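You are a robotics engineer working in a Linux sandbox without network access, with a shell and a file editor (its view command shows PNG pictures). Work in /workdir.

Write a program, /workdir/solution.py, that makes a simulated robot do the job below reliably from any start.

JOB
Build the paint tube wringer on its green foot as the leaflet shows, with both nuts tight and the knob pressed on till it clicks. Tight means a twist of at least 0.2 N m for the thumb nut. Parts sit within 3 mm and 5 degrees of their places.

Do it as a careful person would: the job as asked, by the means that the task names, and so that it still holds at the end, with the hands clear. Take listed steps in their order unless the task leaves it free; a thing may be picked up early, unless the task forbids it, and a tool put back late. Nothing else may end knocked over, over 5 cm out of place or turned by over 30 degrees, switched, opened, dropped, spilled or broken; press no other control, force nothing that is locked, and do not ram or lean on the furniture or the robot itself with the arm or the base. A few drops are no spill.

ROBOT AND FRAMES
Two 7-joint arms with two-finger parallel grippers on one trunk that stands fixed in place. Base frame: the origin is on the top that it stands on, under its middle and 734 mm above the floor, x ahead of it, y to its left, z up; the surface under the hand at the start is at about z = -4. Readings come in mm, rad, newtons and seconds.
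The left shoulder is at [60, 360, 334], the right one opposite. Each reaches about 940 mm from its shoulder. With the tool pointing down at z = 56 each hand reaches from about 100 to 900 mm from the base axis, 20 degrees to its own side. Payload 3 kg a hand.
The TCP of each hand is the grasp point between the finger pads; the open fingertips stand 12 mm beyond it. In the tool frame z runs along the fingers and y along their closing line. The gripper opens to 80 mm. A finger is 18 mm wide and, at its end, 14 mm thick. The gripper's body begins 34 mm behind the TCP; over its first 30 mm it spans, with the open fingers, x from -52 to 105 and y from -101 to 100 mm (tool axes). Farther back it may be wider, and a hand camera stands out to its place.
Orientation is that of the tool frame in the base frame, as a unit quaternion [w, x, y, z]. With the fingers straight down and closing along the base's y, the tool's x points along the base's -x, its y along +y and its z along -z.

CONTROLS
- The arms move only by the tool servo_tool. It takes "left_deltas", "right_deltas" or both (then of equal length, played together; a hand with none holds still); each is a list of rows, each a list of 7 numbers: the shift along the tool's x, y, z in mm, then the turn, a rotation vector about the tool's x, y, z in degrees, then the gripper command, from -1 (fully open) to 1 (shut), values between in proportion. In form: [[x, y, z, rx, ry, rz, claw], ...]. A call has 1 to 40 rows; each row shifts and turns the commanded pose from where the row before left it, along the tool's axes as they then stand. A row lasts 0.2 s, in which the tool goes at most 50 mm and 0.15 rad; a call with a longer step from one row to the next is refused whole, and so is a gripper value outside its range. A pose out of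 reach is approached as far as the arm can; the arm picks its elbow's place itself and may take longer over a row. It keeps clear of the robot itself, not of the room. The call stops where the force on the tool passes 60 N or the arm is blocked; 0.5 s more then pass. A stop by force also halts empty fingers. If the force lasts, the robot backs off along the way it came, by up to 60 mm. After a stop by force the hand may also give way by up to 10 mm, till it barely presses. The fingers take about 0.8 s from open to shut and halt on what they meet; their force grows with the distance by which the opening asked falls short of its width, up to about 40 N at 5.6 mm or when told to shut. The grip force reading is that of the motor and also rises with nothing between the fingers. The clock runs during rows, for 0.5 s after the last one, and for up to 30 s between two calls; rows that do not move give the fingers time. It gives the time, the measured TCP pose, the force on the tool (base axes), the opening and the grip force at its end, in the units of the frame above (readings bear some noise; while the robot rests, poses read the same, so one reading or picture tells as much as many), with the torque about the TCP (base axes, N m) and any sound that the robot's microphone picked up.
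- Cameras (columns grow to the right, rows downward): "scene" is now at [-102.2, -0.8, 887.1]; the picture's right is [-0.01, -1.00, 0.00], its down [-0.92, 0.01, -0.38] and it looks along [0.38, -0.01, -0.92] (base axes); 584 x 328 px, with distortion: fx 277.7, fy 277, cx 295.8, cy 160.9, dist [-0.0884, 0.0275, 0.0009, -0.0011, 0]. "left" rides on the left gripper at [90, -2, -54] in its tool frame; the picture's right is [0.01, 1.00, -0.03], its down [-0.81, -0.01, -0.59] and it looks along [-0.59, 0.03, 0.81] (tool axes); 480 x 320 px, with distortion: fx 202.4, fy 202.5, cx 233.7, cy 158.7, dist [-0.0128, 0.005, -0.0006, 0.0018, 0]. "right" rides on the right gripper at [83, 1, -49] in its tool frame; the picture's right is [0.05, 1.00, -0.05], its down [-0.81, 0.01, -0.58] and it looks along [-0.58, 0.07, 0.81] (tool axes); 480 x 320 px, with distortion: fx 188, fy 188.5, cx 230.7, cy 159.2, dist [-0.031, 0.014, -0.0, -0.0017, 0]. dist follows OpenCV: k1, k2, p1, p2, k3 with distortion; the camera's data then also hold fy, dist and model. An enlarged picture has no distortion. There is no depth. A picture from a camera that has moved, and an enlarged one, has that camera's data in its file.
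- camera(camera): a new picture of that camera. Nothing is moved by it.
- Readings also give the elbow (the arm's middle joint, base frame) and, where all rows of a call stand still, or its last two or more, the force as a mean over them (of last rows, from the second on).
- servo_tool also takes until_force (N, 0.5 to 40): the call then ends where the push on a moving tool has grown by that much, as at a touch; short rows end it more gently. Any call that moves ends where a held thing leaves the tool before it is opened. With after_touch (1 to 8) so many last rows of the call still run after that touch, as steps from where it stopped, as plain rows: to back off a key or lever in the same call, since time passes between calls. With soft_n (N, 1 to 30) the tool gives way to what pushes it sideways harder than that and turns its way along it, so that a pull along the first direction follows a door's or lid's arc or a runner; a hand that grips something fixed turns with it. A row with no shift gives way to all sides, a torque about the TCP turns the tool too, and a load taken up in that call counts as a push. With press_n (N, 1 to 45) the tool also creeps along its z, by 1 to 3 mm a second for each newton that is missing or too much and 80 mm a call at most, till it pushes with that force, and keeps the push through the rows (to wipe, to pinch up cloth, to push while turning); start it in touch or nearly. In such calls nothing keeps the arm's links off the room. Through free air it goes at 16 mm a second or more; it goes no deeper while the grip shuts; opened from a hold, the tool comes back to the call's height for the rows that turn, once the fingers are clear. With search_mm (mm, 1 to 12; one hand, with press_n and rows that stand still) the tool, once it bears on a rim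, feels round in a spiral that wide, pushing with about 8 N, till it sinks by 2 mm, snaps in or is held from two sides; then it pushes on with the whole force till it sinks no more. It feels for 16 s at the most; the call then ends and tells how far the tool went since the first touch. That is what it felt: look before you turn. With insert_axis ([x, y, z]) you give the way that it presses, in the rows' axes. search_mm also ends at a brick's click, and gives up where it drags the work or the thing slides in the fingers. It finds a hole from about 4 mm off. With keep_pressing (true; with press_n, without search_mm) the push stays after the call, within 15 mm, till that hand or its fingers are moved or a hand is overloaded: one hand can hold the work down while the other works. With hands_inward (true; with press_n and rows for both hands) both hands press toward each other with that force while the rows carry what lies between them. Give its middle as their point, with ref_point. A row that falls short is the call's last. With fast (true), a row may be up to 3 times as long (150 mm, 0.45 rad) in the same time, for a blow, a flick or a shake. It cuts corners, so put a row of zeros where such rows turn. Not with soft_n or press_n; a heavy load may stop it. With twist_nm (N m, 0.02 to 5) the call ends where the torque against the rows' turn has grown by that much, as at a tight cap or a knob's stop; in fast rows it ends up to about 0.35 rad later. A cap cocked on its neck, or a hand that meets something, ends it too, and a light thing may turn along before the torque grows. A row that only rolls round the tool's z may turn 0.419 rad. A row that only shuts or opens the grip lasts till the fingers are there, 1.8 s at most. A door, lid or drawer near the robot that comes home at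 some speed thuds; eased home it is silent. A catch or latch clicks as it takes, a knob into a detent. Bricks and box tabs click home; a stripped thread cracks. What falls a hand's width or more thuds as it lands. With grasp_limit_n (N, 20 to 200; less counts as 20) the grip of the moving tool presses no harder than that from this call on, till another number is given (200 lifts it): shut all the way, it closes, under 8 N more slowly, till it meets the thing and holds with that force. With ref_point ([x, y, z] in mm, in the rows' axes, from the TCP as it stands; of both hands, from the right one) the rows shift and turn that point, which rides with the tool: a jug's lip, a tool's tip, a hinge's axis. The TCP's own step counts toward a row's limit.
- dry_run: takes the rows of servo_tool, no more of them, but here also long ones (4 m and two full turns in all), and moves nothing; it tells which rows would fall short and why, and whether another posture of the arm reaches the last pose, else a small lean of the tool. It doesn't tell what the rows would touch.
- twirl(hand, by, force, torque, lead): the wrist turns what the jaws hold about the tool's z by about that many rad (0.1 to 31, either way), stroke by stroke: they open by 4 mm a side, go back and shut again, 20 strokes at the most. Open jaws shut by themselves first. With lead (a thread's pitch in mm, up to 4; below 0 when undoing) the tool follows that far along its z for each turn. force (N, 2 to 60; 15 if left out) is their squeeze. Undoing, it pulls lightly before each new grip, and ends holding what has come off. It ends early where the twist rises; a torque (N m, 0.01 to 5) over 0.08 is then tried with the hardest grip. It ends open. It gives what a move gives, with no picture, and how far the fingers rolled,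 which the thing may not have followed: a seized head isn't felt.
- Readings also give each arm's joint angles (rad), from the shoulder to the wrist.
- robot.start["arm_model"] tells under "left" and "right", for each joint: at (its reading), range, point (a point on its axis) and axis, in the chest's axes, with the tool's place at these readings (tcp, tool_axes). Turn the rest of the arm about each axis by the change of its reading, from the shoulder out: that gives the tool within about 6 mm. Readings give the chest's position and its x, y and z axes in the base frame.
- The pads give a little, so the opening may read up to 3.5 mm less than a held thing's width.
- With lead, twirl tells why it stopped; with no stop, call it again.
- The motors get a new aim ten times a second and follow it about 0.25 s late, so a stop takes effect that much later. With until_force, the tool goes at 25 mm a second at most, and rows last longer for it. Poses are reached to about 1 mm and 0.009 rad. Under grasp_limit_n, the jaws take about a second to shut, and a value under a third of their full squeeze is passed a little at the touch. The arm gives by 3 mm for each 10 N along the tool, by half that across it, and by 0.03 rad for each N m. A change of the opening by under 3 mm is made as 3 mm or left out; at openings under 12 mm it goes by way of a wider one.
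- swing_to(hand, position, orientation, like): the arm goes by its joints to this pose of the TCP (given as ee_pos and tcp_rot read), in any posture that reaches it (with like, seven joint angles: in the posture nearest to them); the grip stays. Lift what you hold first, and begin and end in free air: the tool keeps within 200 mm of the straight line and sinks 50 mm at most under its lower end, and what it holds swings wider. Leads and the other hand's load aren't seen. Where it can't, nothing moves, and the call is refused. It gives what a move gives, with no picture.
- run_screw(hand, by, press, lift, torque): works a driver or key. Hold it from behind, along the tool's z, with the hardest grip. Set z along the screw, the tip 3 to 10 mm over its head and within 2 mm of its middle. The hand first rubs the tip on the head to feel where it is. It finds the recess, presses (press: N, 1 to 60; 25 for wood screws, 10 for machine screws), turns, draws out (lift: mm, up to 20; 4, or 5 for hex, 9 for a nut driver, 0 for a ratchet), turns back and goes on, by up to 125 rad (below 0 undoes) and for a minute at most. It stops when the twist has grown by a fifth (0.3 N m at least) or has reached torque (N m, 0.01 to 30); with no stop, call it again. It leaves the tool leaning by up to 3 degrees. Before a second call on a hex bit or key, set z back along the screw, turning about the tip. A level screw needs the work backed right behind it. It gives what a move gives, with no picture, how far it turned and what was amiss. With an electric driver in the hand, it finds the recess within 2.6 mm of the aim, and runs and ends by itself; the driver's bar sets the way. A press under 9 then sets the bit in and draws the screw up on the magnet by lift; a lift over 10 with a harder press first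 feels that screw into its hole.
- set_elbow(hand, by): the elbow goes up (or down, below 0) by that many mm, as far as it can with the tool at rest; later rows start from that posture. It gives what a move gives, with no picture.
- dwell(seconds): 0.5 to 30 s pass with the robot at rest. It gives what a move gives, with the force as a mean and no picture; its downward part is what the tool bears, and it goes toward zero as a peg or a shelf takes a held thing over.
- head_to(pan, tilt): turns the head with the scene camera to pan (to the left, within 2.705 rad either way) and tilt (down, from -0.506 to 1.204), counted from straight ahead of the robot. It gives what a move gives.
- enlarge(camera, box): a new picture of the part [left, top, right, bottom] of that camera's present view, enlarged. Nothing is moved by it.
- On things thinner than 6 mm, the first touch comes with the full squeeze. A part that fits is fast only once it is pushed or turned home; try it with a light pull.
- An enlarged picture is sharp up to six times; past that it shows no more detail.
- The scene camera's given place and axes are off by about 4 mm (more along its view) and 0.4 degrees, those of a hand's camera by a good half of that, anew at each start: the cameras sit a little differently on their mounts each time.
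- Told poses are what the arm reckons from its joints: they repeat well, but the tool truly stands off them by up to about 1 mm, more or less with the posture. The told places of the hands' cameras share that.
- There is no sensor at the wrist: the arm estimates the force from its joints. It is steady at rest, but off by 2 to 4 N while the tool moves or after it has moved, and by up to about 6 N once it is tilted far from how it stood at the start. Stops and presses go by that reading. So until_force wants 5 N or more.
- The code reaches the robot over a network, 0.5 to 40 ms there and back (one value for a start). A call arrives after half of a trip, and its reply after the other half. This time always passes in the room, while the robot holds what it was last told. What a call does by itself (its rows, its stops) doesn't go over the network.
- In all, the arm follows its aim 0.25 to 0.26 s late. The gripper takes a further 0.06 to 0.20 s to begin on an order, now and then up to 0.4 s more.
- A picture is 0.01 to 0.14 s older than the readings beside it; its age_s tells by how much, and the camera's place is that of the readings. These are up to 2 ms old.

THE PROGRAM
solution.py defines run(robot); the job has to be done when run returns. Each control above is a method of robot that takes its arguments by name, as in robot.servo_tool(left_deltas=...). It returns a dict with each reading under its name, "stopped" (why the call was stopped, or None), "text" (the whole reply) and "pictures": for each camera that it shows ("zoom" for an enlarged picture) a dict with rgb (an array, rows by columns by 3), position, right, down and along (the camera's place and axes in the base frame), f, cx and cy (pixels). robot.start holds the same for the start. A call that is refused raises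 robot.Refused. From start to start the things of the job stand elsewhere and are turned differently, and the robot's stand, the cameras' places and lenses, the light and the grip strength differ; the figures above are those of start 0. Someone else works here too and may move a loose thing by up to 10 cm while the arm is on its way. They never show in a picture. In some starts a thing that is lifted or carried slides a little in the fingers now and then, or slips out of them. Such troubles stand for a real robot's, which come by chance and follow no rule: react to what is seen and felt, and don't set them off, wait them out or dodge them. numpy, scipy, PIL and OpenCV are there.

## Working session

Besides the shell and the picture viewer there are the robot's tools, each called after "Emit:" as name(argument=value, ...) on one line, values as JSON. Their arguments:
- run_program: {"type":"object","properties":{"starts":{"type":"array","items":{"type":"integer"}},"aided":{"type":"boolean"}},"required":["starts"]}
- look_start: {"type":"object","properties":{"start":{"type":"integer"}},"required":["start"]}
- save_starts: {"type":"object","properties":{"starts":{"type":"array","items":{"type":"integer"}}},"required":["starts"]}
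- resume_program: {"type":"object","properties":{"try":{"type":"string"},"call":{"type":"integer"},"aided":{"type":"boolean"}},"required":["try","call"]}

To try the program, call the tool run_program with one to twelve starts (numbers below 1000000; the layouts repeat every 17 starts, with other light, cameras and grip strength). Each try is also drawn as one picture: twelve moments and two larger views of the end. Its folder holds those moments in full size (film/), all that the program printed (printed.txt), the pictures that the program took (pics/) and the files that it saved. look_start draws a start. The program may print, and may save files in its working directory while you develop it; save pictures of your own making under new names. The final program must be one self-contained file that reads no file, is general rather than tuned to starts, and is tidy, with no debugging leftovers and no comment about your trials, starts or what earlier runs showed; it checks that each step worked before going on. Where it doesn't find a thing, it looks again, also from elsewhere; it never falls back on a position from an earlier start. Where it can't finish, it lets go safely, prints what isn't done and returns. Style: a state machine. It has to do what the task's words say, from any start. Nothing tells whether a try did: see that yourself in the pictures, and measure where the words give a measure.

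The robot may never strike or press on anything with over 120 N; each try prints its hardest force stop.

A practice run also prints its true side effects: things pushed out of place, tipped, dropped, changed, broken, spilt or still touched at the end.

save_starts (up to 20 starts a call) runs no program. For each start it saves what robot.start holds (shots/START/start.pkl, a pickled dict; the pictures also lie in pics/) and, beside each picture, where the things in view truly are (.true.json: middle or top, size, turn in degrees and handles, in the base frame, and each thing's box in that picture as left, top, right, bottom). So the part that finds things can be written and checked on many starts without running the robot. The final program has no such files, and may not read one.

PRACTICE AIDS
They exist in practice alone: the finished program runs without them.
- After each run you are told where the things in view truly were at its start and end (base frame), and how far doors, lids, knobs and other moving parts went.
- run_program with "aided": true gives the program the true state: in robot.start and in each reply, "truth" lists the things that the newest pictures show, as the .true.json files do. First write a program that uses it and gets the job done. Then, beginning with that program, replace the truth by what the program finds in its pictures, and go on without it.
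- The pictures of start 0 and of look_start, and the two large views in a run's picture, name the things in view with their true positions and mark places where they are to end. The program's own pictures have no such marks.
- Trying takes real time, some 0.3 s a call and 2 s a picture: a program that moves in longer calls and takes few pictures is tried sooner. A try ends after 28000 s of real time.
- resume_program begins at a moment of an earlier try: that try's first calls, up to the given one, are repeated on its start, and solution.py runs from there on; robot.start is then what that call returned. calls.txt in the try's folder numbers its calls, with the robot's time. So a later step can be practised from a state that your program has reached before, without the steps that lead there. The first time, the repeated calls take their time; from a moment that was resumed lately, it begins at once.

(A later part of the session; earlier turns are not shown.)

```bash
cd /workdir; cat src/a_geom.py src/b_parts.py
```

```text
"""Builds the paint tube wringer on its green foot.

The parts are found by colour, measured by fitting edge models to enlarged pictures, and moved along
paths that are checked against a model of the scene. A state machine takes them in the leaflet's order.
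Lengths are in mm and angles in rad; a pose is a 4 x 4 matrix in the base frame unless said otherwise.
"""
import functools
import itertools
import math
from dataclasses import dataclass

import cv2
import numpy as np
from scipy import ndimage
from scipy.sparse.csgraph import dijkstra
from scipy.spatial.transform import Rotation

HANDS = ("left", "right")
X, Y, Z = np.eye(3)
DEG = math.pi / 180


# ---------------------------------------------------------------------------------------- geometry

def shift(x=0.0, y=0.0, z=0.0):
    pose = np.eye(4)
    pose[:3, 3] = x, y, z
    return pose


def turn(vector):
    pose = np.eye(4)
    pose[:3, :3] = cv2.Rodrigues(np.asarray(vector, float))[0]
    return pose


def frame(axes, origin=(0, 0, 0)):
    """The pose with these axes as its columns, made exactly orthogonal."""
    u, _, vt = np.linalg.svd(np.asarray(axes, float))
    pose = shift(*origin)
    pose[:3, :3] = u @ vt
    return pose


def inverse(pose):
    result = np.eye(4)
    result[:3, :3] = pose[:3, :3].T
    result[:3, 3] = -pose[:3, :3].T @ pose[:3, 3]
    return result


def apply(pose, points):
    return np.asarray(points, float) @ pose[:3, :3].T + pose[:3, 3]


def unit(vectors):
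    return vectors / (np.linalg.norm(vectors, axis=-1, keepdims=True) + 1e-12)


def turn_between(a, b):
    """The rotation vector, in base axes, that turns pose a as pose b is turned."""
    return Rotation.from_matrix(b[:3, :3] @ a[:3, :3].T).as_rotvec()


def nudged(pose, step=(0, 0, 0), rotation=(0, 0, 0)):
    """The pose shifted, and turned about its own origin, both in base axes."""
    result = turn(rotation) @ pose
    result[:3, 3] = pose[:3, 3] + step
    return result


def distance(a, b):
    return float(np.linalg.norm(a[:3, 3] - b[:3, 3]))


def angle_between(a, b):
    return float(np.linalg.norm(turn_between(a, b)))


class Solid:
    """A box or, if round, a cylinder about its z, given by its middle's pose and its half sizes."""

    def __init__(self, pose, half, is_round=False):
        self.pose, self.half, self.is_round = pose, np.asarray(half, float), is_round

    def moved(self, pose):
        return Solid(pose @ self.pose, self.half, self.is_round)

    def local(self, points):
        return (points - self.pose[:3, 3]) @ self.pose[:3, :3]

    def gap(self, points):
        """Signed distance of the points from the surface."""
        p = np.abs(self.local(points))
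        if self.is_round:
            q = np.stack([np.hypot(p[..., 0], p[..., 1]), p[..., 2]], -1) - self.half[1:]
        else:
            q = p - self.half
        return np.linalg.norm(np.maximum(q, 0), axis=-1) + np.minimum(q.max(-1), 0)

    def corners(self):
        return apply(self.pose, self.half * list(itertools.product((-1, 1), repeat=3)))

    def skin(self, spacing):
        """Points all over the surface."""
        ticks = [np.linspace(-1, 1, math.ceil(2 * half / spacing) + 1) for half in self.half]
        grid = np.stack(np.meshgrid(*ticks), -1).reshape(-1, 3)
        grid = grid[np.abs(grid).max(1) == 1]
        if self.is_round:
            grid[:, :2] = unit(grid[:, :2]) * np.abs(grid[:, :2]).max(1, keepdims=True)
        return apply(self.pose, grid * self.half)

    def hides(self, eye, points, grow):
        """Which of the points the solid, grown by that much, hides from the eye."""
        half = np.maximum(self.half + grow, 1e-3)
        start = self.local(eye)
        ray = self.local(points) - start + 1e-9
        low, high = (-half - start) / ray, (half - start) / ray
        enter, leave = np.minimum(low, high), np.maximum(low, high)
        if self.is_round:
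            a, b = (ray[:, :2] ** 2).sum(1), ray[:, :2] @ start[:2]
            root = np.sqrt(np.maximum(b * b - a * (start[:2] @ start[:2] - half[0] ** 2), 0))
            enter[:, 0], leave[:, 0] = (-b - root) / a, (-b + root) / a
        return np.maximum(enter.max(1), 0) < np.minimum(leave.min(1), 1)


class Ball(Solid):
    def __init__(self, x, y, z, radius):
        super().__init__(shift(x, y, z), [radius] * 3)

    def gap(self, points):
        return np.linalg.norm(points - self.pose[:3, 3], axis=-1) - self.half[0]

    def hides(self, eye, points, grow):
        ray = points - eye
        share = np.clip(ray @ (self.pose[:3, 3] - eye) / (ray * ray).sum(1), 0, 1)
        return self.gap(eye + share[:, None] * ray) < grow


def box(low, high):
    low, high = np.asarray(low, float), np.asarray(high, float)
    return Solid(shift(*(low + high) / 2), np.abs(high - low) / 2)


def rod(x, y, radius, bottom, top):
    return Solid(shift(x, y, (bottom + top) / 2), (radius, radius, abs(top - bottom) / 2), True)


class Shape:
    """A rigid thing in its own frame: its solids, and points along the edges that show in a picture."""

    def __init__(self, solids, spacing):
        self.solids, self.spacing = solids, spacing
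        self.edges = np.zeros((0, 6))       # point, tangent
        self.flanks = np.zeros((0, 5))      # point on an axis along z, radius, growth of the radius

    def steps(self, length, least=2):
        count = max(least, round(length / self.spacing))
        return (np.arange(count) + 0.5) / count

    def line(self, *corners):
        for a, b in zip(np.array(corners, float), np.array(corners[1:], float)):
            t = self.steps(np.linalg.norm(b - a))[:, None]
            self.edges = np.vstack([self.edges, np.hstack([a + t * (b - a), unit(b - a) + 0 * t])])

    def rectangle(self, x0, x1, y0, y1, z):
        self.line((x0, y0, z), (x1, y0, z), (x1, y1, z), (x0, y1, z), (x0, y0, z))

    def arc(self, middle, radius, u=X, v=Y, start=0.0, end=2 * math.pi):
        angle = start + (end - start) * self.steps(radius * (end - start), round(2.5 * (end - start)))[:, None]
        points = middle + radius * (np.cos(angle) * u + np.sin(angle) * v)
        self.edges = np.vstack([self.edges, np.hstack([points, np.cos(angle) * v - np.sin(angle) * u])])

    def lathe(self, x, y, *profile):
        """The outline of a turned surface, from (z, radius) pairs."""
        for (z0, r0), (z1, r1) in zip(profile, profile[1:]):
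            rows = [(x, y, z0 + t * (z1 - z0), r0 + t * (r1 - r0), (r1 - r0) / (z1 - z0))
                    for t in self.steps(abs(z1 - z0))]
            self.flanks = np.vstack([self.flanks, rows])

    def scaled(self, factor):
        result = Shape([Solid(nudged(s.pose, (factor - 1) * s.pose[:3, 3]), factor * s.half, s.is_round)
                        for s in self.solids], self.spacing)
        result.edges = self.edges * ([factor] * 3 + [1] * 3)
        result.flanks = self.flanks * ([factor] * 4 + [1])
        return result

    def at(self, pose):
        return [solid.moved(pose) for solid in self.solids]

    def outline(self, eye):
        """Points and tangents of the edges that show from the eye, all in the shape's frame."""
        middle, radius, growth = self.flanks[:, :3], self.flanks[:, 3], self.flanks[:, 4]
        sight = eye - middle
        cosine = (radius + growth * sight[:, 2]) / (np.hypot(sight[:, 0], sight[:, 1]) + 1e-9)
        rows = [self.edges]
        for side in (-1, 1):
            angle = np.arctan2(sight[:, 1], sight[:, 0]) + side * np.arccos(np.clip(cosine, -1, 1))
            out = np.stack([np.cos(angle), np.sin(angle), 0 * angle], -1)
            flank = np.hstack([middle + radius[:, None] * out, unit(Z + growth[:, None] * out)])
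            rows.append(flank[np.abs(cosine) < 1])
        rows = np.vstack(rows)
        for solid in self.solids:
            rows = rows[~solid.hides(eye, rows[:, :3], -0.2)]
        return rows[:, :3], rows[:, 3:]


# ---------------------------------------------------------------------------------------- the kit
# Sizes are those of a kit of scale 1; the scale of the kit at hand is measured.
# The foot's frame lies on its top face, with x away from the label.

POST_X, POST_Y, POST_RADIUS, POST_TOP, STUD_TOP = 15.0, 51.5, 4.0, 88.0, 104.0
FOOT_HALF = (57.0, 64.5, 6.0)
HOLE_RADIUS, GROOVE_RADIUS, SHAFT_RADIUS = 4.6, 5.4, 5.0
SHORT_SHAFT, LONG_SHAFT = 60.0, 84.0


def foot_shape():
    x, y, z = FOOT_HALF
    shape = Shape([box((-x, -y, -2 * z), (x, y, 0))], 3.0)
    shape.rectangle(-x, x, -y, y, -0.3)
    shape.rectangle(-52, -36, -35, 35, 0.7)
    for ahead, left in itertools.product((-1, 1), repeat=2):
        x, y = ahead * POST_X, left * POST_Y
        shape.solids.append(rod(x, y, POST_RADIUS, 0, POST_TOP - 2))
        shape.lathe(x, y, (8, POST_RADIUS), (POST_TOP - 2, POST_RADIUS))
        if ahead == left:
            shape.lathe(x, y, (POST_TOP - 2, POST_RADIUS), (POST_TOP, 2.5))
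            shape.arc((x, y, POST_TOP), 2.5)
        else:
            shape.solids.append(rod(x, y, 3, POST_TOP - 3, STUD_TOP - 1.5))
            shape.lathe(x, y, (POST_TOP, 3), (STUD_TOP - 1.5, 3), (STUD_TOP, 2))
            shape.arc((x, y, STUD_TOP), 2)
    return shape


def block_shape(z, groove_above, groove_below):
    x, y, r = 22.85, 6.85, GROOVE_RADIUS
    shape = Shape([box((-x, -y, -z), (-r, y, z)), box((r, -y, -z), (x, y, z)),
                   box((-x, -y, r * groove_below - z), (x, y, z - r * groove_above))], 2.0)
    for side, grooved in ((1, groove_above), (-1, groove_below)):
        for start, end in ((-x, -r), (r, x)) if grooved else ((-x, x),):
            shape.rectangle(start, end, -y, y, side * z)
        for face in (-1, 1):
            shape.arc((face * POST_X, 0, side * z), HOLE_RADIUS)
            shape.line((side * x, face * y, -z), (side * x, face * y, z))
            if grooved:
                shape.arc((0, face * y, side * z), r, X, -side * Z, 0, math.pi)
    return shape


def plate_shape():
    shape = Shape([box((-23.85, -61.85, -3.85), (23.85, 61.85, 3.85))], 3.0)
    for z in (-3.85, 3.85):
        shape.rectangle(-23.85, 23.85, -61.85, 61.85, z)
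        for x, y in itertools.product((-POST_X, POST_X), (-POST_Y, POST_Y)):
            shape.arc((x, y, z), HOLE_RADIUS)
    return shape


def roller_shape(end, chamfer):
    shape = Shape([rod(0, 0, 13.7, -43, 43), rod(0, 0, SHAFT_RADIUS, -SHORT_SHAFT, end - chamfer)], 2.5)
    shape.lathe(0, 0, (-43, 14), (43, 14))
    for shoulder, tip, cut in ((-43, -SHORT_SHAFT, 0), (43, end, chamfer)):
        shape.lathe(0, 0, (shoulder, SHAFT_RADIUS), (tip - cut, SHAFT_RADIUS))
        shape.arc((0, 0, shoulder), 13.6)
        shape.arc((0, 0, tip), SHAFT_RADIUS - cut)
    return shape


def nut_shape():
    shape = Shape([rod(0, 0, 13.05, -3.5, 7)], 2.0)
    for z in (-3.5, 7):
        shape.line(*[(13.5 * math.cos(a), 13.5 * math.sin(a), z) for a in np.arange(15, 376, 30) * DEG])
    shape.arc((0, 0, 7), 3.3)
    return shape


def knob_shape():
    shape = Shape([rod(0, 0, 19.7, -15, 5), rod(0, 0, 12, 0, 15)], 2.0)
    shape.lathe(0, 0, (-13.5, 20.5), (5, 20.5), (9, 12), (15, 12))
    for z, radius in ((15, 12), (15, 5.1), (9, 12), (5, 20.2), (-15, 19.8)):
        shape.arc((0, 0, z), radius)
    return shape


def pads_shape(width):
    """The finger pads, in the tool frame."""
    shape = Shape([], 0.8)
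    for side in (-1, 1):
        for line in (((8.76, 9.48, -5.2), (8.76, 9.48, 7)), ((7.8, 8.51, -5.91), (-7.8, 8.51, -5.91)),
                     ((-8.76, 8, -5.91), (-8.76, 0, -5.91), (-3, 0, -5.91)), ((7, 0.5, 10.64), (7, 7, 10.64))):
            shape.line(*[(x, side * (width / 2 + y), z) for x, y, z in line])
    return shape


def gripper_solids(width):
    """The fingers, then the body, its side box, the camera with its stalk and the wrist, in the tool frame."""
    solids = []
    for side in (-1, 1):
        inner = side * width / 2
        solids += [box((-8.8, inner, -6), (8.8, inner + side * 14, 11.7)),
                   box((-10, inner + side * 8, -16), (10, inner + side * 21, -6)),
                   box((-10.5, inner + side * 12, -34), (10.5, inner + side * 26, -16))]
    return solids + [box((-21, -102, -60), (21, 102, -34)), box((-30, -102, -105), (30, 102, -60)),
                     box((-52, -16, -80), (-20, 16, -44)), box((72, -20, -86), (112, 20, -44)),
                     box((25, -6, -96), (80, 6, -64)), rod(0, 0, 47, -170, -105), box((-15, -98, -160), (15, 98, -105))]


@dataclass(eq=False)
class Kind:
    """A kind of part."""
    name: str
    colour: str
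    shape: Shape
    half: tuple                 # half sizes of the body that is gripped
    symmetries: list            # turns that leave it looking and working the same
    ups: tuple                  # its own directions that may point up at rest, the usual one first
    is_round: bool = False
    grip_z: float = 0.0         # where along its own z the pads take it
    grip_depth: float = 99.0    # the middle of the pads stays within this of its top


def turns(count, flips=False):
    about_z = [turn(Z * 2 * math.pi * k / count) for k in range(count)]
    return about_z + [pose @ turn(X * math.pi) for pose in about_z if flips]


FOOT = Kind("foot", "green", foot_shape(), FOOT_HALF, turns(1), (Z,))
SADDLE = Kind("brass saddle", "brass", block_shape(14.85, True, False), (23, 7, 15), turns(2), (Z, Y, -Z, X),
              grip_depth=4)
SPACER = Kind("spacer block", "black", block_shape(14.85, True, True), (23, 7, 15), turns(2, True), (Z, Y, X),
              grip_depth=4)
TOP_BLOCK = Kind("top block", "red", block_shape(9.85, False, True), (23, 7, 10), turns(2), (Z, Y, -Z, X),
                 grip_depth=6)
DRIVE_ROLLER = Kind("drive roller", "blue", roller_shape(LONG_SHAFT, 1.5), (13.7, 13.7, 43), turns(24), (X,), True,
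                    grip_depth=12.5)
TOP_ROLLER = Kind("top roller", "steel", roller_shape(SHORT_SHAFT, 0), (13.7, 13.7, 43), turns(24, True), (X,), True,
                  grip_depth=12.5)
PLATE = Kind("bridge plate", "green", plate_shape(), (24, 62, 4), turns(2, True), (Z,))
NUT = Kind("thumb nut", "brass", nut_shape(), (13.2, 13.2, 7), turns(12), (Z, -Z, X), True)
KNOB = Kind("knob", "black", knob_shape(), (20.3, 20.3, 15), turns(24), (X, Z, -Z), True, grip_z=-5)


@dataclass(eq=False)
class Seat:
    """Where a part belongs, in the foot's frame."""
    name: str
    kind: Kind
    pose: np.ndarray
    travel: float               # from where the part first meets the posts or the shaft
    may_slide: float = 0.0      # the posts guide it well enough to be let go this far above its place
    way: tuple = (0, 0, 1)      # the side from which it comes


def leaflet_steps():
    """The seats of each of the leaflet's steps."""
    sides = (("right", -1), ("left", 1))
    to_right = turn(X * math.pi / 2)

    def blocks(kind, bottom):
        return [Seat(f"{name} {kind.name}", kind, shift(0, side * POST_Y, bottom + kind.half[2]),
                     STUD_TOP - bottom, POST_TOP - bottom - 15) for name, side in sides]

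    def roller(kind, height):
        return [Seat(kind.name, kind, shift(z=height) @ to_right, STUD_TOP - height + 5)]

    return [blocks(SADDLE, 0), roller(DRIVE_ROLLER, 30), blocks(SPACER, 30), roller(TOP_ROLLER, 60),
            blocks(TOP_BLOCK, 60), [Seat(PLATE.name, PLATE, shift(z=84), STUD_TOP - 80)],
            [Seat(f"{name} {NUT.name}", NUT, shift(-side * POST_X, side * POST_Y, 95), STUD_TOP - POST_TOP)
             for name, side in sides],
            [Seat(KNOB.name, KNOB, shift(0, -79, 30) @ inverse(to_right), 20, way=(0, -1, 0))]]
```

```bash
cd /workdir; cat src/c_vision.py src/e_arm.py
```

```text
# ---------------------------------------------------------------------------------------- edge fitting

class View:
    """A picture without distortion, its camera's pose, and the solids known to stand before it."""

    def __init__(self, picture, pose, blockers=()):
        self.rgb, self.pose, self.blockers = np.asarray(picture["rgb"]), pose, list(blockers)
        self.f, self.centre = picture["f"], np.array([picture["cx"], picture["cy"]])
        self.eye = pose[:3, 3]
        self.size = np.array(self.rgb.shape[1::-1])
        smooth = cv2.GaussianBlur(self.rgb.astype(np.float32), (0, 0), 0.8)
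        self.slopes = [cv2.Scharr(smooth, -1, *order, scale=1 / 32) for order in ((1, 0), (0, 1))]
        grain = float(np.median(np.linalg.norm(self.slopes[0][::3, ::3], axis=2)))
        self.faint = 2.5 * grain + 0.02 * cv2.blur(smooth.mean(2), (9, 9))
        self.charts = {}

    def project(self, points):
        local = (points - self.eye) @ self.pose[:3, :3]
        depth = np.maximum(local[..., 2:], 1.0)
        return self.f * local[..., :2] / depth + self.centre

    def rays(self, pixels):
        flat = (np.asarray(pixels, float) - self.centre) / self.f
        return unit(flat @ self.pose[:3, :2].T + self.pose[:3, 2])

    def on_level(self, pixels, height):
        rays = self.rays(pixels)
        return self.eye + rays * (height - self.eye[2]) / np.minimum(rays[..., 2:], -1e-3)

    def pixels_per_mm(self, point):
        return self.f / max((point - self.eye) @ self.pose[:3, 2], 1.0)

    def shows(self, points, blockers=()):
        pixels = self.project(points)
        shown = ((pixels > 3) & (pixels < self.size - 4)).all(1)
        for solid in [*self.blockers, *blockers]:
            shown &= ~solid.hides(self.eye, points, 0.5)
        return shown

    def trace(self, shape, pose, blockers=()):
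        """The visible edge points of the shape, with their pixels and their normals in the picture."""
        points, tangents = shape.outline(apply(inverse(pose), self.eye))
        points, tangents = apply(pose, points), tangents @ pose[:3, :3].T
        shown = self.shows(points, blockers)
        points, tangents = points[shown], tangents[shown]
        pixels = self.project(points)
        along = unit(self.project(points + 0.1 * tangents) - pixels)
        return points, pixels, along[:, ::-1] * (1, -1)

    def edges_across(self, pixels, normals, reach):
        """Offsets and strengths (0 to 1) of the picture's edges that cross each normal."""
        offsets = np.arange(-reach - 1, reach + 2, dtype=float)
        spots = (pixels[:, None] + offsets[:, None] * normals[:, None]).astype(np.float32)
        gx, gy, faint = [cv2.remap(image, spots, None, cv2.INTER_LINEAR, borderMode=cv2.BORDER_REPLICATE)
                         for image in (*self.slopes, self.faint)]
        across = np.linalg.norm(gx * normals[:, None, :1] + gy * normals[:, None, 1:], axis=2)
        aligned = across ** 2 / ((gx ** 2 + gy ** 2).sum(2) + 1e-6)
        before, here, after = across[:, :-2], across[:, 1:-1], across[:, 2:]
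        strength = (across ** 2 / (across ** 2 + faint ** 2 + 1e-6)) ** 2 * np.clip((aligned - 0.7) / 0.2, 0, 1)
        fine = np.clip(0.5 * (after - before) / (2 * here - before - after + 1e-6), -0.5, 0.5)
        return offsets[1:-1] + fine, strength[:, 1:-1] * ((here >= before) & (here > after))

    def nearness(self, step):
        """For eight directions, on a grid of that step, how near an edge across that direction is."""
        if step not in self.charts:
            gx, gy = self.slopes
            xx, xy, yy = (gx * gx).sum(2), (gx * gy).sum(2), (gy * gy).sum(2)
            angle, slope = 0.5 * np.arctan2(2 * xy, xx - yy), np.sqrt(xx + yy) / (self.faint + 1e-3)
            vector = [np.clip(100 * slope * wave(angle), -2e4, 2e4).astype(np.int16) for wave in (np.cos, np.sin)]
            ridge = cv2.Canny(*vector, 70, 110, L2gradient=True) > 0
            layers = []
            for direction in np.arange(8) * math.pi / 8:
                aligned = ridge & (np.abs(np.cos(angle - direction)) > math.cos(22 * DEG))
                gaps = [cv2.distanceTransform(np.uint8(~edges), cv2.DIST_L2, 3)[::step, ::step]
                        for edges in (aligned, aligned & (slope > 3))]
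                layers.append(np.exp(-0.5 * (np.minimum(gaps, 99) / (1.5 * step)) ** 2).mean(0))
            self.charts[step] = np.array(layers)
        return self.charts[step]

    def sensitivity(self, points, pixels, normals):
        """By how many pixels each point moves along its normal for 1 mm along each base axis."""
        depth = (points - self.eye) @ self.pose[:3, 2]
        local = np.column_stack([self.f * normals, -((pixels - self.centre) * normals).sum(1)])
        return local @ self.pose[:3, :3].T / depth[:, None]


def support(shape, pose, views, blockers=(), slack=0.25):
    """The share of the shape's visible edges that the pictures bear out; 0 if too few are in sight."""
    found = []
    for view in views:
        _, pixels, normals = view.trace(shape, pose, blockers)
        if len(pixels):
            near = max(0.9, slack * view.pixels_per_mm(pose[:3, 3]))
            offsets, strength = view.edges_across(pixels, normals, math.ceil(near))
            found.extend(np.minimum(2 * (strength * (np.abs(offsets) < near)).max(1), 1))
    return float(np.sum(found) / max(len(found), 30))


def slide(shape, poses, view, reach, blockers=(), normal=Z, count=4):
    """Slides each pose by up to `reach` mm, square to the normal, to match the picture; gives the best."""
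    density = view.pixels_per_mm(poses[0][:3, 3])
    step = max(1, round(0.5 * density))
    span = min(math.ceil(reach * density / step), 70)
    charts = np.pad(view.nearness(step), ((0, 0), (span, span + 1), (span, span + 1)))
    windows = np.lib.stride_tricks.sliding_window_view(charts, (2 * span + 1,) * 2, (1, 2))
    found = []
    for pose in poses:
        _, pixels, normals = view.trace(shape, pose, blockers)
        column, row = np.round(pixels / step).astype(int).T
        direction = np.round(np.arctan2(normals[:, 1], normals[:, 0]) * 8 / math.pi).astype(int) % 8
        scores = windows[direction, row, column].sum(0) / max(len(pixels), 30)
        best = np.array(np.unravel_index(scores.argmax(), scores.shape))[::-1]
        ray = view.rays(view.project(pose[:3, 3]) + step * (best - span))
        middle = view.eye + ray * ((pose[:3, 3] - view.eye) @ normal) / (ray @ normal)
        found.append((scores.max(), nudged(pose, middle - pose[:3, 3]) if len(pixels) else pose))
    return [pose for _, pose in sorted(found, key=lambda pair: -pair[0])[:count]]


def fit(shape, pose, views, doubt, blockers=(), reach=3.0):
    """Draws the shape onto the pictures' edges from within `reach` mm; gives its pose and its growth.

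    `doubt` has as columns the ways in which the pose may be off, each as shift (3), turn (3), growth (1).
    """
    state, first, growth = np.zeros(doubt.shape[1]), pose, 1.0
    for span in (reach, reach / 2, reach / 4, 0.0):
        rows, offsets, strengths, spans = [], [], [], []
        pixel_spans = [max(3, round(span * view.pixels_per_mm(pose[:3, 3]))) for view in views]
        for view, pixel_span in zip(views, pixel_spans):
            points, pixels, normals = view.trace(shape.scaled(growth), pose, blockers)
            if len(points):
                pull, arm = view.sensitivity(points, pixels, normals), points - pose[:3, 3]
                rows.append(np.column_stack([pull, np.cross(arm, pull), (arm * pull).sum(1)]) @ doubt)
                offset, strength = view.edges_across(pixels, normals, min(max(pixel_spans), 80))
                offsets.append(offset)
                strengths.append(strength)
                spans.append(np.full(len(points), pixel_span))
        if not rows:
            break
        rows, offsets, strengths, spans = map(np.concatenate, (rows, offsets, strengths, spans))
        offsets = offsets + (rows @ state)[:, None]
        for share in np.geomspace(0.5, 0.17, 8):
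            width = share * spans
            weights = strengths * np.exp(-0.5 * ((offsets - (rows @ state)[:, None]) / width[:, None]) ** 2)
            total = weights.sum(1)
            wanted = (weights * offsets).sum(1) / (total + 1e-9)
            weighted = rows.T * (total / (total + 0.2) / (2.5 * width) ** 2)
            state = np.linalg.solve(weighted @ rows + np.eye(len(state)), weighted @ wanted)
        change = doubt @ state
        pose, growth = nudged(first, change[:3], change[3:6]), 1 + change[6]
    return pose, growth


def doubts(step, degrees, growth=0.0, axes=np.eye(4)):
    """The `doubt` of a fit, from shifts along and turns about the axes of a pose."""
    result = np.zeros((7, 7))
    result[:3, :3] = axes[:3, :3] * step
    result[3:6, 3:6] = axes[:3, :3] * np.multiply(degrees, DEG)
    result[6, 6] = growth
    return result


# ---------------------------------------------------------------------------------------- the arms

def spins(axis, angles):
    """Rotation matrices about one axis."""
    cross = np.cross(np.eye(3), axis)
    angles = np.asarray(angles)[..., None, None]
    return np.eye(3) + np.sin(angles) * cross + (1 - np.cos(angles)) * (cross @ cross)


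def angle_about(axis, source, target):
    """The turn about the axis that brings source nearest to target."""
    return np.arctan2(np.cross(source, target) @ axis,
                      (source * target).sum(-1) - (source @ axis) * (target @ axis))


def two_angles(outer, inner, source, target, branch):
    """The turns about two axes at right angles that bring source to target, or NaN."""
    a, b = target @ outer, source @ inner
    rest = (target * target).sum(-1) - a * a - b * b
    between = (a[..., None] * outer + b[..., None] * inner
               + (branch * np.sqrt(np.where(rest < 0, np.nan, rest)))[..., None] * np.cross(outer, inner))
    return angle_about(outer, between, target), angle_about(inner, source, between)


def balls(a, b, radius, count):
    """A row of balls from a to b, each as x, y, z, radius."""
    return np.column_stack([np.linspace(a, b, count), np.full(count, radius)])


class Arm:
    """One arm's kinematics. A posture is its seven joint angles; methods take arrays of postures."""

    def __init__(self, model, chest, side):
        self.rest, self.limits = np.array(model["at"]), np.array(model["range"])
        self.points = apply(chest, model["point"])
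        self.axes = unit(np.array(model["axis"]) @ chest[:3, :3].T)
        self.rest_tool = chest @ frame(np.transpose(model["tool_axes"]), model["tcp"])
        shoulder, _, upper, elbow, wrist, _, flange = self.points
        fore = self.axes[4] * np.sign((wrist - elbow) @ self.axes[4])
        hinge, down = -side * self.axes[5], self.rest_tool[:3, 2]
        self.shoulder = shoulder
        self.links = [
            (1, balls(shoulder - 65 * self.axes[1], shoulder + 65 * self.axes[1], 64, 3)),
            (2, balls(0.75 * shoulder + 0.25 * upper, 0.2 * shoulder + 0.8 * upper, 64, 4)),
            (3, balls(elbow - 55 * self.axes[3], elbow + 55 * self.axes[3], 60, 3)),
            (4, balls(wrist - 320 * fore, wrist - 200 * fore, 60, 3)),
            (4, balls(wrist - 160 * fore + 50 * hinge, wrist + 78 * hinge, 52, 4)),
            (5, balls(wrist + 5 * hinge, flange - 112 * down, 55, 3)),
            (6, balls(flange - 142 * down, flange - 37 * down, 47, 4))]

    def motions(self, postures):
        """How each link is moved from where it rests."""
        motion, result = np.eye(4), []
        for axis, point, angles in zip(self.axes, self.points, (postures - self.rest).T):
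            step = np.tile(np.eye(4), (len(postures), 1, 1))
            step[:, :3, :3] = spins(axis, angles)
            step[:, :3, 3] = point - step[:, :3, :3] @ point
            motion = motion @ step
            result.append(motion)
        return result

    def tool(self, postures):
        return self.motions(postures)[-1] @ self.rest_tool

    def balls(self, postures):
        motions = self.motions(postures)
        return np.concatenate([moved_balls(motions[link], row) for link, row in self.links], 1)

    def postures(self, pose, margin=0.08):
        """Postures that put the tool at the pose, the most comfortable first."""
        last, wrist_branch, shoulder_branch = (grid.ravel() for grid in np.meshgrid(
            np.linspace(*self.limits[6], 120) - self.rest[6], (-1, 1), (-1, 1)))
        axes, (shoulder, _, _, elbow, wrist, _, flange) = self.axes, self.points
        whole = pose @ inverse(self.rest_tool)
        six = whole[:3, :3] @ spins(axes[6], -last)
        span = apply(whole, flange) + six @ (wrist - flange) - shoulder
        upper, fore = np.linalg.norm(shoulder - elbow), np.linalg.norm(wrist - elbow)
        cosine = (upper ** 2 + fore ** 2 - (span ** 2).sum(1)) / (2 * upper * fore)
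        fold = angle_about(axes[3], wrist - elbow, shoulder - elbow)
        fourth = fold - np.sign(fold) * np.arccos(np.where(np.abs(cosine) > 1, np.nan, cosine))
        fifth, sixth = two_angles(axes[4], axes[5], -np.einsum("nji,nj->ni", six, span),
                                  spins(axes[3], -fourth) @ (shoulder - elbow) + elbow - wrist, wrist_branch)
        three = six @ spins(axes[5], -sixth) @ spins(axes[4], -fifth) @ spins(axes[3], -fourth)
        first, second = two_angles(axes[0], axes[1], axes[2], three @ axes[2], shoulder_branch)
        third = angle_about(axes[2], axes[1], spins(axes[1], -second) @ spins(axes[0], -first) @ three @ axes[1])
        low, high = self.limits.T
        found = np.column_stack([first, second, third, fourth, fifth, sixth, last]) + self.rest
        found = low + (found[np.isfinite(found).all(1)] - low) % (2 * math.pi)
        found = found[((found > low + margin) & (found < high - margin)).all(1)]
        return found[np.argsort(self.strain(found))]

    def strain(self, postures):
        """Grows with a twisted arm and with joints near their stops."""
        room = np.minimum(postures - self.limits[:, 0], self.limits[:, 1] - postures)
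        return postures ** 2 @ (0.15, 0, 0.4, 0, 0.15, 0, 0) + 12 * (np.maximum(0.35 - room, 0) ** 2).sum(-1)


def moved_balls(poses, row):
    """The balls at each of the poses."""
    middles = np.einsum("nij,kj->nki", poses[:, :3, :3], row[:, :3]) + poses[:, None, :3, 3]
    return np.concatenate([middles, np.broadcast_to(row[:, 3:], (len(poses), len(row), 1))], 2)
```

```bash
cd /workdir; cat src/f_robot.py src/g_room.py
```

```text
# ---------------------------------------------------------------------------------------- the robot

PARKED = np.array([-0.7, -0.8, 0, 2.5, 0, 1.44, -0.5])


def told_pose(picture):
    return frame(np.transpose([picture["right"], picture["down"], picture["along"]]), picture["position"])


class Camera:
    """Takes enlarged pictures. `error` leads from the camera's told pose to its true one."""

    def __init__(self, robot, name, picture):
        self.robot, self.name = robot, name
        self.told, self.error = told_pose(picture), np.eye(4)
        self.size = np.array(np.shape(picture["rgb"])[1::-1], float)
        self.lens = np.array([[picture["f"], 0, picture["cx"]],
                              [0, picture.get("fy", picture["f"]), picture["cy"]], [0, 0, 1]], float)
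        self.distortion = np.array(picture.get("dist", np.zeros(5)), float)

    def pixels(self, points):
        local = apply(inverse(self.told @ self.error), points)
        local[:, 2] = np.maximum(local[:, 2], 0.4 * np.hypot(local[:, 0], local[:, 1]) + 1)
        return cv2.projectPoints(local, np.zeros(3), np.zeros(3), self.lens, self.distortion)[0][:, 0]

    def covers(self, point):
        pixel = self.pixels([point])[0]
        return bool(((pixel > 8) & (pixel < self.size - 8)).all())

    def look(self, points=None, margin=0.0, blockers=()):
        """A view of the points with that margin round them, or of all that the camera sees."""
        middle, half = self.size / 2, self.size / 2
        if points is not None:
            around = np.reshape(points, (-1, 1, 3)) + margin * np.vstack([np.eye(3), -np.eye(3)]) @ self.told[:3, :3].T
            pixels = np.clip(self.pixels(around.reshape(-1, 3)), 0, self.size)
            half = half * max(1 / 6, *np.ptp(pixels, axis=0) / self.size)
            middle = np.clip((pixels.min(0) + pixels.max(0)) / 2, half, self.size - half)
        corners = np.clip([middle - half, middle + half], 0, self.size)
        picture = self.robot.enlarge(camera=self.name, box=corners.ravel().tolist())["pictures"]["zoom"]
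        return View(picture, self.told @ self.error @ inverse(self.told) @ told_pose(picture), blockers)


class Hand:
    """One arm with its gripper and camera, and its latest readings."""

    def __init__(self, robot, name):
        start = robot.start
        self.robot, self.name, self.side = robot, name, 1 if name == "left" else -1
        chest = frame(np.transpose(start["chest axes"]), start["chest position"])
        self.arm = Arm(start["arm_model"][name], chest, self.side)
        self.camera = Camera(robot, name, start["pictures"][name])
        self.mount = inverse(self.pose_in(start)) @ self.camera.told
        self.claw, self.parked = -1.0, PARKED
        self.read(start)
        self.aim = self.pose

    def pose_in(self, reply):
        w, x, y, z = reply[f"{self.name}_tcp_rot"]
        return frame(Rotation.from_quat([x, y, z, w]).as_matrix(), reply[f"{self.name}_ee_pos"])

    def read(self, reply):
        self.pose = self.pose_in(reply)
        self.posture = np.array(reply[f"{self.name}_joint angles"], float)
        self.force = np.array(reply[f"{self.name}_wrist_force"], float)
        self.width = float(reply[f"{self.name}_width"])
        self.camera.told = self.pose @ self.mount
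        return reply

    def solids(self, posture):
        return ([Ball(*ball) for ball in self.arm.balls(posture[None])[0]]
                + [solid.moved(self.arm.tool(posture[None])[0]) for solid in gripper_solids(self.width)])

    def servo(self, rows, **options):
        rows = [[*map(float, row), self.claw] for row in rows]
        return self.read(self.robot.servo_tool(**{f"{self.name}_deltas": rows}, **options))

    def move(self, target, speed=100.0, **options):
        """Moves the tool straight to the target; tells whether it came there without a stop."""
        step = target[:3, 3] - self.aim[:3, 3]
        rotation = turn_between(self.aim, target) @ self.aim[:3, :3]
        count = math.ceil(5 * max(np.linalg.norm(step), 200 * np.linalg.norm(rotation)) / speed)
        count = min(max(count, 1), 40)
        reply = self.servo([[*step @ (self.aim @ turn(rotation * k / count))[:3, :3] / count,
                             *rotation / DEG / count] for k in range(count)], **options)
        arrived = not reply["stopped"] and distance(self.pose, target) < 5
        self.aim = target if arrived else self.pose
        return arrived

    def swing(self, posture, pose=None):
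        """Goes by the joints to the posture; tells whether it came there."""
        pose = self.arm.tool(posture[None])[0] if pose is None else pose
        x, y, z, w = Rotation.from_matrix(pose[:3, :3]).as_quat().tolist()
        reply = self.read(self.robot.swing_to(hand=self.name, position=pose[:3, 3].tolist(),
                                              orientation=[w, x, y, z], like=posture.tolist()))
        arrived = not reply["stopped"] and distance(self.pose, pose) < 5
        self.aim = pose if arrived else self.pose
        return arrived

    def set_jaws(self, width, **options):
        self.claw = float(np.clip(1 - width / 40, -1, 1))
        return self.servo(np.zeros((3, 6)), **options)

    def rest(self):
        return self.read(self.robot.dwell(seconds=0.5))

    def look(self, points=None, margin=0.0):
        return self.camera.look(points, margin, [s.moved(self.pose) for s in gripper_solids(self.width)[:7]])

    def calibrate(self):
        """Finds the camera's error from where it sees the open fingers; tells whether that worked."""
        pads = pads_shape(self.width)
        views = [self.camera.look(apply(self.pose, (0, side * (self.width / 2 + 5), 3)), 22) for side in (-1, 1)]
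        along = self.camera.told[:3, 2]
        seeds = [nudged(self.pose, depth * along) for depth in np.linspace(-9, 9, 7)]
        fits = [fit(pads, seed, views, doubts(3, 0.15), reach=2.0)[0]
                for view in views for seed in slide(pads, seeds, view, 9, normal=along, count=7)]
        seen = max(fits, key=lambda pose: support(pads, pose, views))
        if support(pads, seen, views) < 0.7:
            return False
        self.camera.error = inverse(self.mount) @ inverse(seen) @ self.camera.told @ self.camera.error
        return True


# ---------------------------------------------------------------------------------------- the scene

class Thing:
    """A part as last seen."""

    def __init__(self, kind, pose, scale):
        self.kind, self.pose, self.scale = kind, pose, scale
        self.shape, self.half = kind.shape.scaled(scale), scale * np.array(kind.half)
        self.seat = None

    @property
    def place(self):
        return self.pose[:3, 3]

    def solids(self):
        return self.shape.at(self.pose)

    def corners(self):
        return np.vstack([solid.corners() for solid in self.solids()])

    def skin(self, pose, spacing):
        return np.vstack([solid.skin(spacing) for solid in self.shape.at(pose)])


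class Room:
    """All that is known to stand about the robot."""

    def __init__(self, hands):
        self.hands, self.table, self.scale = hands, 0.0, 1.0
        self.foot, self.things, self.leaflets = None, [], []
        self.stand = [rod(0, 0, 58, -20, 62), box((-130, -33, 60), (82, 33, 118)),
                      Solid(shift(-50, 0, 340) @ turn(-12.3 * DEG * Y), (22, 22, 240), True),
                      box((-200, -110, 560), (-20, 110, 1000))]
        for hand in hands:
            x, y, z = hand.arm.shoulder
            self.stand += [box((x - 160, y - 98, -20), (x + 98, y + 98, 12)), rod(x, y, 68, 0, z),
                           rod(x, y, 85, 0, 70), box((x - 75, y, 0), (x + 75, y - hand.side * 100, 90))]

    def solids(self, *without):
        """Everything on the table."""
        things = [thing for thing in [self.foot, *self.things] if thing and thing not in without]
        return self.stand + self.leaflets + [solid for thing in things for solid in thing.solids()]

    def other(self, hand):
        return self.hands[hand is self.hands[0]]

    def loose(self, kind=None):
        return [thing for thing in self.things if not thing.seat and kind in (None, thing.kind)]

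    def goal(self, seat):
        return self.foot.pose @ nudged(seat.pose, (self.scale - 1) * seat.pose[:3, 3])


def gaps(points, solids, radii=0.0, far=40.0):
    """For each row of points, or of balls with these radii, the least gap to the solids, up to `far`."""
    flat = points.reshape(-1, 3)
    reach = far + np.max(radii)
    found = np.full(len(flat), reach)
    low, high = flat.min(0), flat.max(0)
    for solid in solids:
        middle, extent = solid.pose[:3, 3], np.abs(solid.pose[:3, :3]) @ solid.half + reach
        if (middle + extent > low).all() and (middle - extent < high).all():
            near = np.flatnonzero(np.abs(flat[:, 2] - middle[2]) < extent[2])
            near = near[(np.abs(flat[near, 0] - middle[0]) < extent[0]) & (np.abs(flat[near, 1] - middle[1]) < extent[1])]
            found[near] = np.minimum(found[near], solid.gap(flat[near]))
    return np.minimum((found.reshape(points.shape[:-1]) - radii).min(-1), far)


@functools.lru_cache(maxsize=None)
def gripper_skin(width, spacing):
    """Points on the fingers and points on the rest of the gripper, in the tool frame."""
    solids = gripper_solids(width)
    return (np.vstack([solid.skin(0.7 * spacing) for solid in solids[:6]]),
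            np.vstack([solid.skin(spacing) for solid in solids[6:]]))


# ---------------------------------------------------------------------------------------- planning

@dataclass
class Reach:
    """A way to a pose of the tool: by the joints to `start`, in `posture`, and straight on from there."""
    pose: np.ndarray
    start: np.ndarray
    posture: np.ndarray
    cost: float


class Planner:
    """Finds postures and paths for one hand, given the opening of its jaws and the thing that it deals with."""

    def __init__(self, room, hand, thing=None):
        self.room, self.hand, self.arm, self.thing = room, hand, hand.arm, thing
        self.solids = room.solids(thing) + room.other(hand).solids(room.other(hand).parked)

    def tool_gap(self, poses, width):
        """The gripper's least gap at these poses; the table counts for its body, but not for its fingers."""
        fingers, body = gripper_skin(round(width), 6)
        points = np.array([apply(pose, np.vstack([fingers, body])) for pose in poses])
        lowest = points[:, len(fingers):, 2].min() - self.room.table
        return min(gaps(points, self.solids, far=25).min(), 0.4 * lowest)

    def arm_gaps(self, postures):
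        """For each posture, the least gap of the arm to the scene and of the gripper to its own arm."""
        links = self.arm.balls(postures)
        outer, inner = links[:, 7:], links[:, :13]
        body = moved_balls(self.arm.tool(postures), GRIPPER_BALLS)
        apart = np.linalg.norm(body[:, :, None, :3] - inner[:, None, :, :3], axis=3)
        return np.minimum.reduce([gaps(outer[..., :3], self.solids, outer[..., 3]),
                                  (outer[..., 2] - outer[..., 3]).min(1) - self.room.table - 10,
                                  (apart - body[:, :, None, 3] - inner[:, None, :, 3]).min((1, 2))])

    def posture(self, pose, like=None, pull=0.02):
        """The best free posture for the pose and its cost, or None and infinity."""
        postures = self.arm.postures(pose)
        if not len(postures):
            return None, math.inf
        like = self.hand.posture if like is None else like
        costs = self.arm.strain(postures) + pull * ((postures - like) ** 2).sum(1)
        best = np.argsort(costs)[:24]
        room = self.arm_gaps(postures[best])
        costs = np.where(room > 8, costs[best] + (40 - room) / 20, math.inf)
        return (postures[best[costs.argmin()]], costs.min()) if costs.min() < math.inf else (None, math.inf)

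    def reach(self, pose, way, least, width):
        """How to come to the pose straight from at least that far along `way`, or None."""
        gap = self.tool_gap([pose], width)
        if gap < LEAST_GAP:
            return None
        posture, cost = self.posture(pose)
        if posture is None:
            return None
        length = next((d for d in np.arange(least, least + 121, 15)
                       if self.tool_gap([nudged(pose, d * way)], width) > 18), None)
        if length is None:
            return None
        gap = min(gap, self.tool_gap([nudged(pose, d * way) for d in np.arange(8, length, 10)], width))
        start = nudged(pose, length * way)
        first, _ = self.posture(start, posture, 3.0)
        if gap < LEAST_GAP or first is None or np.abs(first - posture).max() > 0.9:
            return None
        return Reach(pose, start, first, cost + max(0, 10 - gap) ** 2 / 20)

    def route(self, goal, grip=None):
        """Postures to swing through to reach the goal posture, or None. `grip` is the held thing's pose."""
        skin = np.vstack([*gripper_skin(round(self.hand.width), 14),
                          *([] if grip is None else [self.thing.skin(grip, 8)])])

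        def clearances(postures):
            tools = self.arm.tool(postures)
            points = np.einsum("nij,kj->nki", tools[:, :3, :3], skin) + tools[:, None, :3, 3]
            return np.minimum.reduce([gaps(points, self.solids), points[..., 2].min(1) - self.room.table - 20,
                                      self.arm_gaps(postures) + 10]), tools[:, :3, 3]

        ends = np.array([self.hand.posture, goal])
        end_gaps, end_places = clearances(ends)

        def is_free(a, b):
            postures = np.linspace(a, b, 2 + math.ceil(np.abs(b - a) @ JOINT_LEVERS / 25))
            for some in (postures[2::5], postures):
                if len(some):
                    found, places = clearances(some)
                    gone = np.linalg.norm(places[:, None] - end_places, axis=2)
                    if (found < np.minimum((end_gaps - 6 + 0.08 * gone).min(1), 24)).any():
                        return False
            return True

        nodes, checked = list(ends), {}
        for batch in self.waypoints(ends):
            nodes += batch
            while True:
                lengths = np.linalg.norm(np.array(nodes)[:, None] - nodes, axis=2) + 0.3
                for pair, free in checked.items():
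                    if not free:
                        lengths[pair] = lengths[pair[::-1]] = 0
                total, before = dijkstra(lengths, indices=1, return_predecessors=True)
                if np.isinf(total[0]):
                    break
                path = [0]
                while path[-1] != 1:
                    path.append(before[path[-1]])
                for pair in zip(path, path[1:]):
                    if pair not in checked:
                        checked[pair] = is_free(nodes[pair[0]], nodes[pair[1]])
                    if not checked[pair]:
                        break
                else:
                    return [nodes[k] for k in path[1:]]
        return None

    def waypoints(self, ends):
        """Batches of postures ever higher over the way between two postures."""
        yield []
        between = np.linspace(*ends, 5)
        for height in (110, 180, 260, 360, 480):
            batch = []
            for like, pose in zip(between, self.arm.tool(between)):
                pose[2, 3] = self.room.table + height
                batch.append(self.posture(pose, like, 1.0)[0])
            yield [posture for posture in batch if posture is not None]
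        yield [np.array([swivel, *PARKED[1:]]) for swivel in (-0.7, 0.0, 0.7)]


GRIPPER_BALLS = np.vstack([balls((0, -75, -68), (0, 75, -68), 42, 4), [(92, 0, -65, 30)]])
JOINT_LEVERS = np.array([450, 450, 300, 400, 200, 220, 100])
LEAST_GAP = 1.5
JAW_PLAY = 10.0


def grasps(thing):
    """Poses of the tool that grip the thing where it lies, each with its cost and the width in the jaws."""
    kind, axes = thing.kind, thing.pose[:3, :3].T
    upright = int(np.abs(axes[:, 2]).argmax())
    up = axes[upright] * np.sign(axes[upright, 2])
    if kind.is_round and abs(axes[2, 2]) > 0.7:
        upright, up = 2, axes[2] * np.sign(axes[2, 2])
        closings = [(0.0, math.cos(a) * axes[0] + math.sin(a) * axes[1], 0) for a in np.arange(6) * 30 * DEG]
    elif kind.is_round:
        level = unit(np.cross(axes[2], Z))
        upright, up = 0, np.cross(level, axes[2])
        closings = [(abs(a) * 4, math.cos(a) * level + math.sin(a) * up, 0) for a in np.array([0, -15, 15]) * DEG]
    else:
        closings = [(float(thing.half[k] < 20), axes[k], k) for k in range(3) if k != upright and thing.half[k] < 33]
    middle = apply(thing.pose, (0, 0, kind.grip_z * thing.scale))
    found = []
    for (cost, closing, across), sign, lean in itertools.product(closings, (1, -1), np.arange(-15, 46, 15) * DEG):
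        ahead = unit(np.cross(up, sign * closing))
        tip = 1.8 + 8.8 * (math.cos(lean) + 0.8 * abs(math.sin(lean))) + (thing.half[across] + 19) * abs(closing @ up)
        top = thing.half[upright] - (middle - thing.place) @ up
        rise = max(0.0, top - kind.grip_depth, top - 2 * thing.half[upright] + tip)
        for aside in (0, 7, -7) if thing.half.max() > 35 else (0,):
            pose = frame(np.transpose([ahead, sign * closing, np.cross(ahead, sign * closing)]),
                         middle + rise * up + aside * ahead) @ turn(lean * Y) @ shift(z=-PAD_MIDDLE)
            found.append((cost + 2.5 * abs(lean) + abs(aside) / 20, pose, 2 * thing.half[across]))
    return sorted(found, key=lambda grasp: grasp[0])


PAD_MIDDLE = 2.85


def mounting(planner, seat, grip, width):
    """The best way to bring the thing, held with that grip, to its seat, or None."""
    room, kind = planner.room, seat.kind
    if kind is NUT and grip[2, 2] > -math.cos(6 * DEG):
        return None
    way = room.foot.pose[:3, :3] @ seat.way
    poses = [room.goal(seat) @ symmetry @ inverse(grip) for symmetry in kind.symmetries]
    best = None
    for pose in sorted(poses, key=lambda pose: pose[2, 2]):
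        lean = math.acos(min(-pose[2, 2], 1))
        if lean > 100 * DEG or (best and best.cost < 2.5 * lean):
            break
        for short in np.arange(0, seat.may_slide * room.scale + 1, 3):
            end = nudged(pose, short * way)
            if not seat.may_slide or planner.tool_gap([end], width + JAW_PLAY) > 3:
                reach = planner.reach(end, way, seat.travel * room.scale + HOVER - short, width + JAW_PLAY)
                if reach:
                    reach.cost += 2.5 * lean + short / 40
                    best = reach if not best or reach.cost < best.cost else best
                    break
    return best


HOVER = 22.0


@dataclass
class Plan:
    hand: Hand
    thing: Thing
    width: float
    reach: Reach
    cost: float


def best_plan(room, things, hands, onward, like=None):
    """The best way to pick one of the things so that `onward(planner, grip, width)` finds a way on, or None."""
    options = [(cost + (0 if like is None else 2 * angle_between(pose, like)), pose, width, planner)
               for thing in things for planner in [Planner(room, hand, thing) for hand in hands]
               for cost, pose, width in grasps(thing)]
    best, onward_costs = None, {}
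    for cost, pose, width, planner in sorted(options, key=lambda option: option[0]):
        if best and cost + min(onward_costs.values()) > best.cost - 0.5:
            break
        thing = planner.thing
        grip = inverse(pose) @ thing.pose
        key = (planner.hand, *np.round(10 * grip[:3, 2 if thing.kind.is_round else slice(3)]).ravel(), *grip[:3, 3].round())
        if onward_costs.get(key) == math.inf:
            continue
        for way in (-pose[:3, 2], Z) if pose[2, 2] > -0.99 else (Z,):
            reach = planner.reach(pose, way, 65, width + JAW_PLAY)
            if reach and lifts_freely(planner, reach):
                if key not in onward_costs:
                    way_on = onward(planner, grip, width)
                    onward_costs[key] = way_on.cost if way_on else math.inf
                total = cost + reach.cost + onward_costs[key]
                if total < (best.cost if best else math.inf):
                    best = Plan(planner.hand, thing, width, reach, total)
                break
    return best


def lifts_freely(planner, reach):
    thing = planner.thing
    steps = np.linspace(5 * Z, reach.start[:3, 3] - reach.pose[:3, 3], 14)
    found = gaps(thing.skin(thing.pose, 5) + np.vstack([0 * Z, steps])[:, None], planner.solids)
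    return found.min() > min(found[0] - 0.7, 2.0)
```

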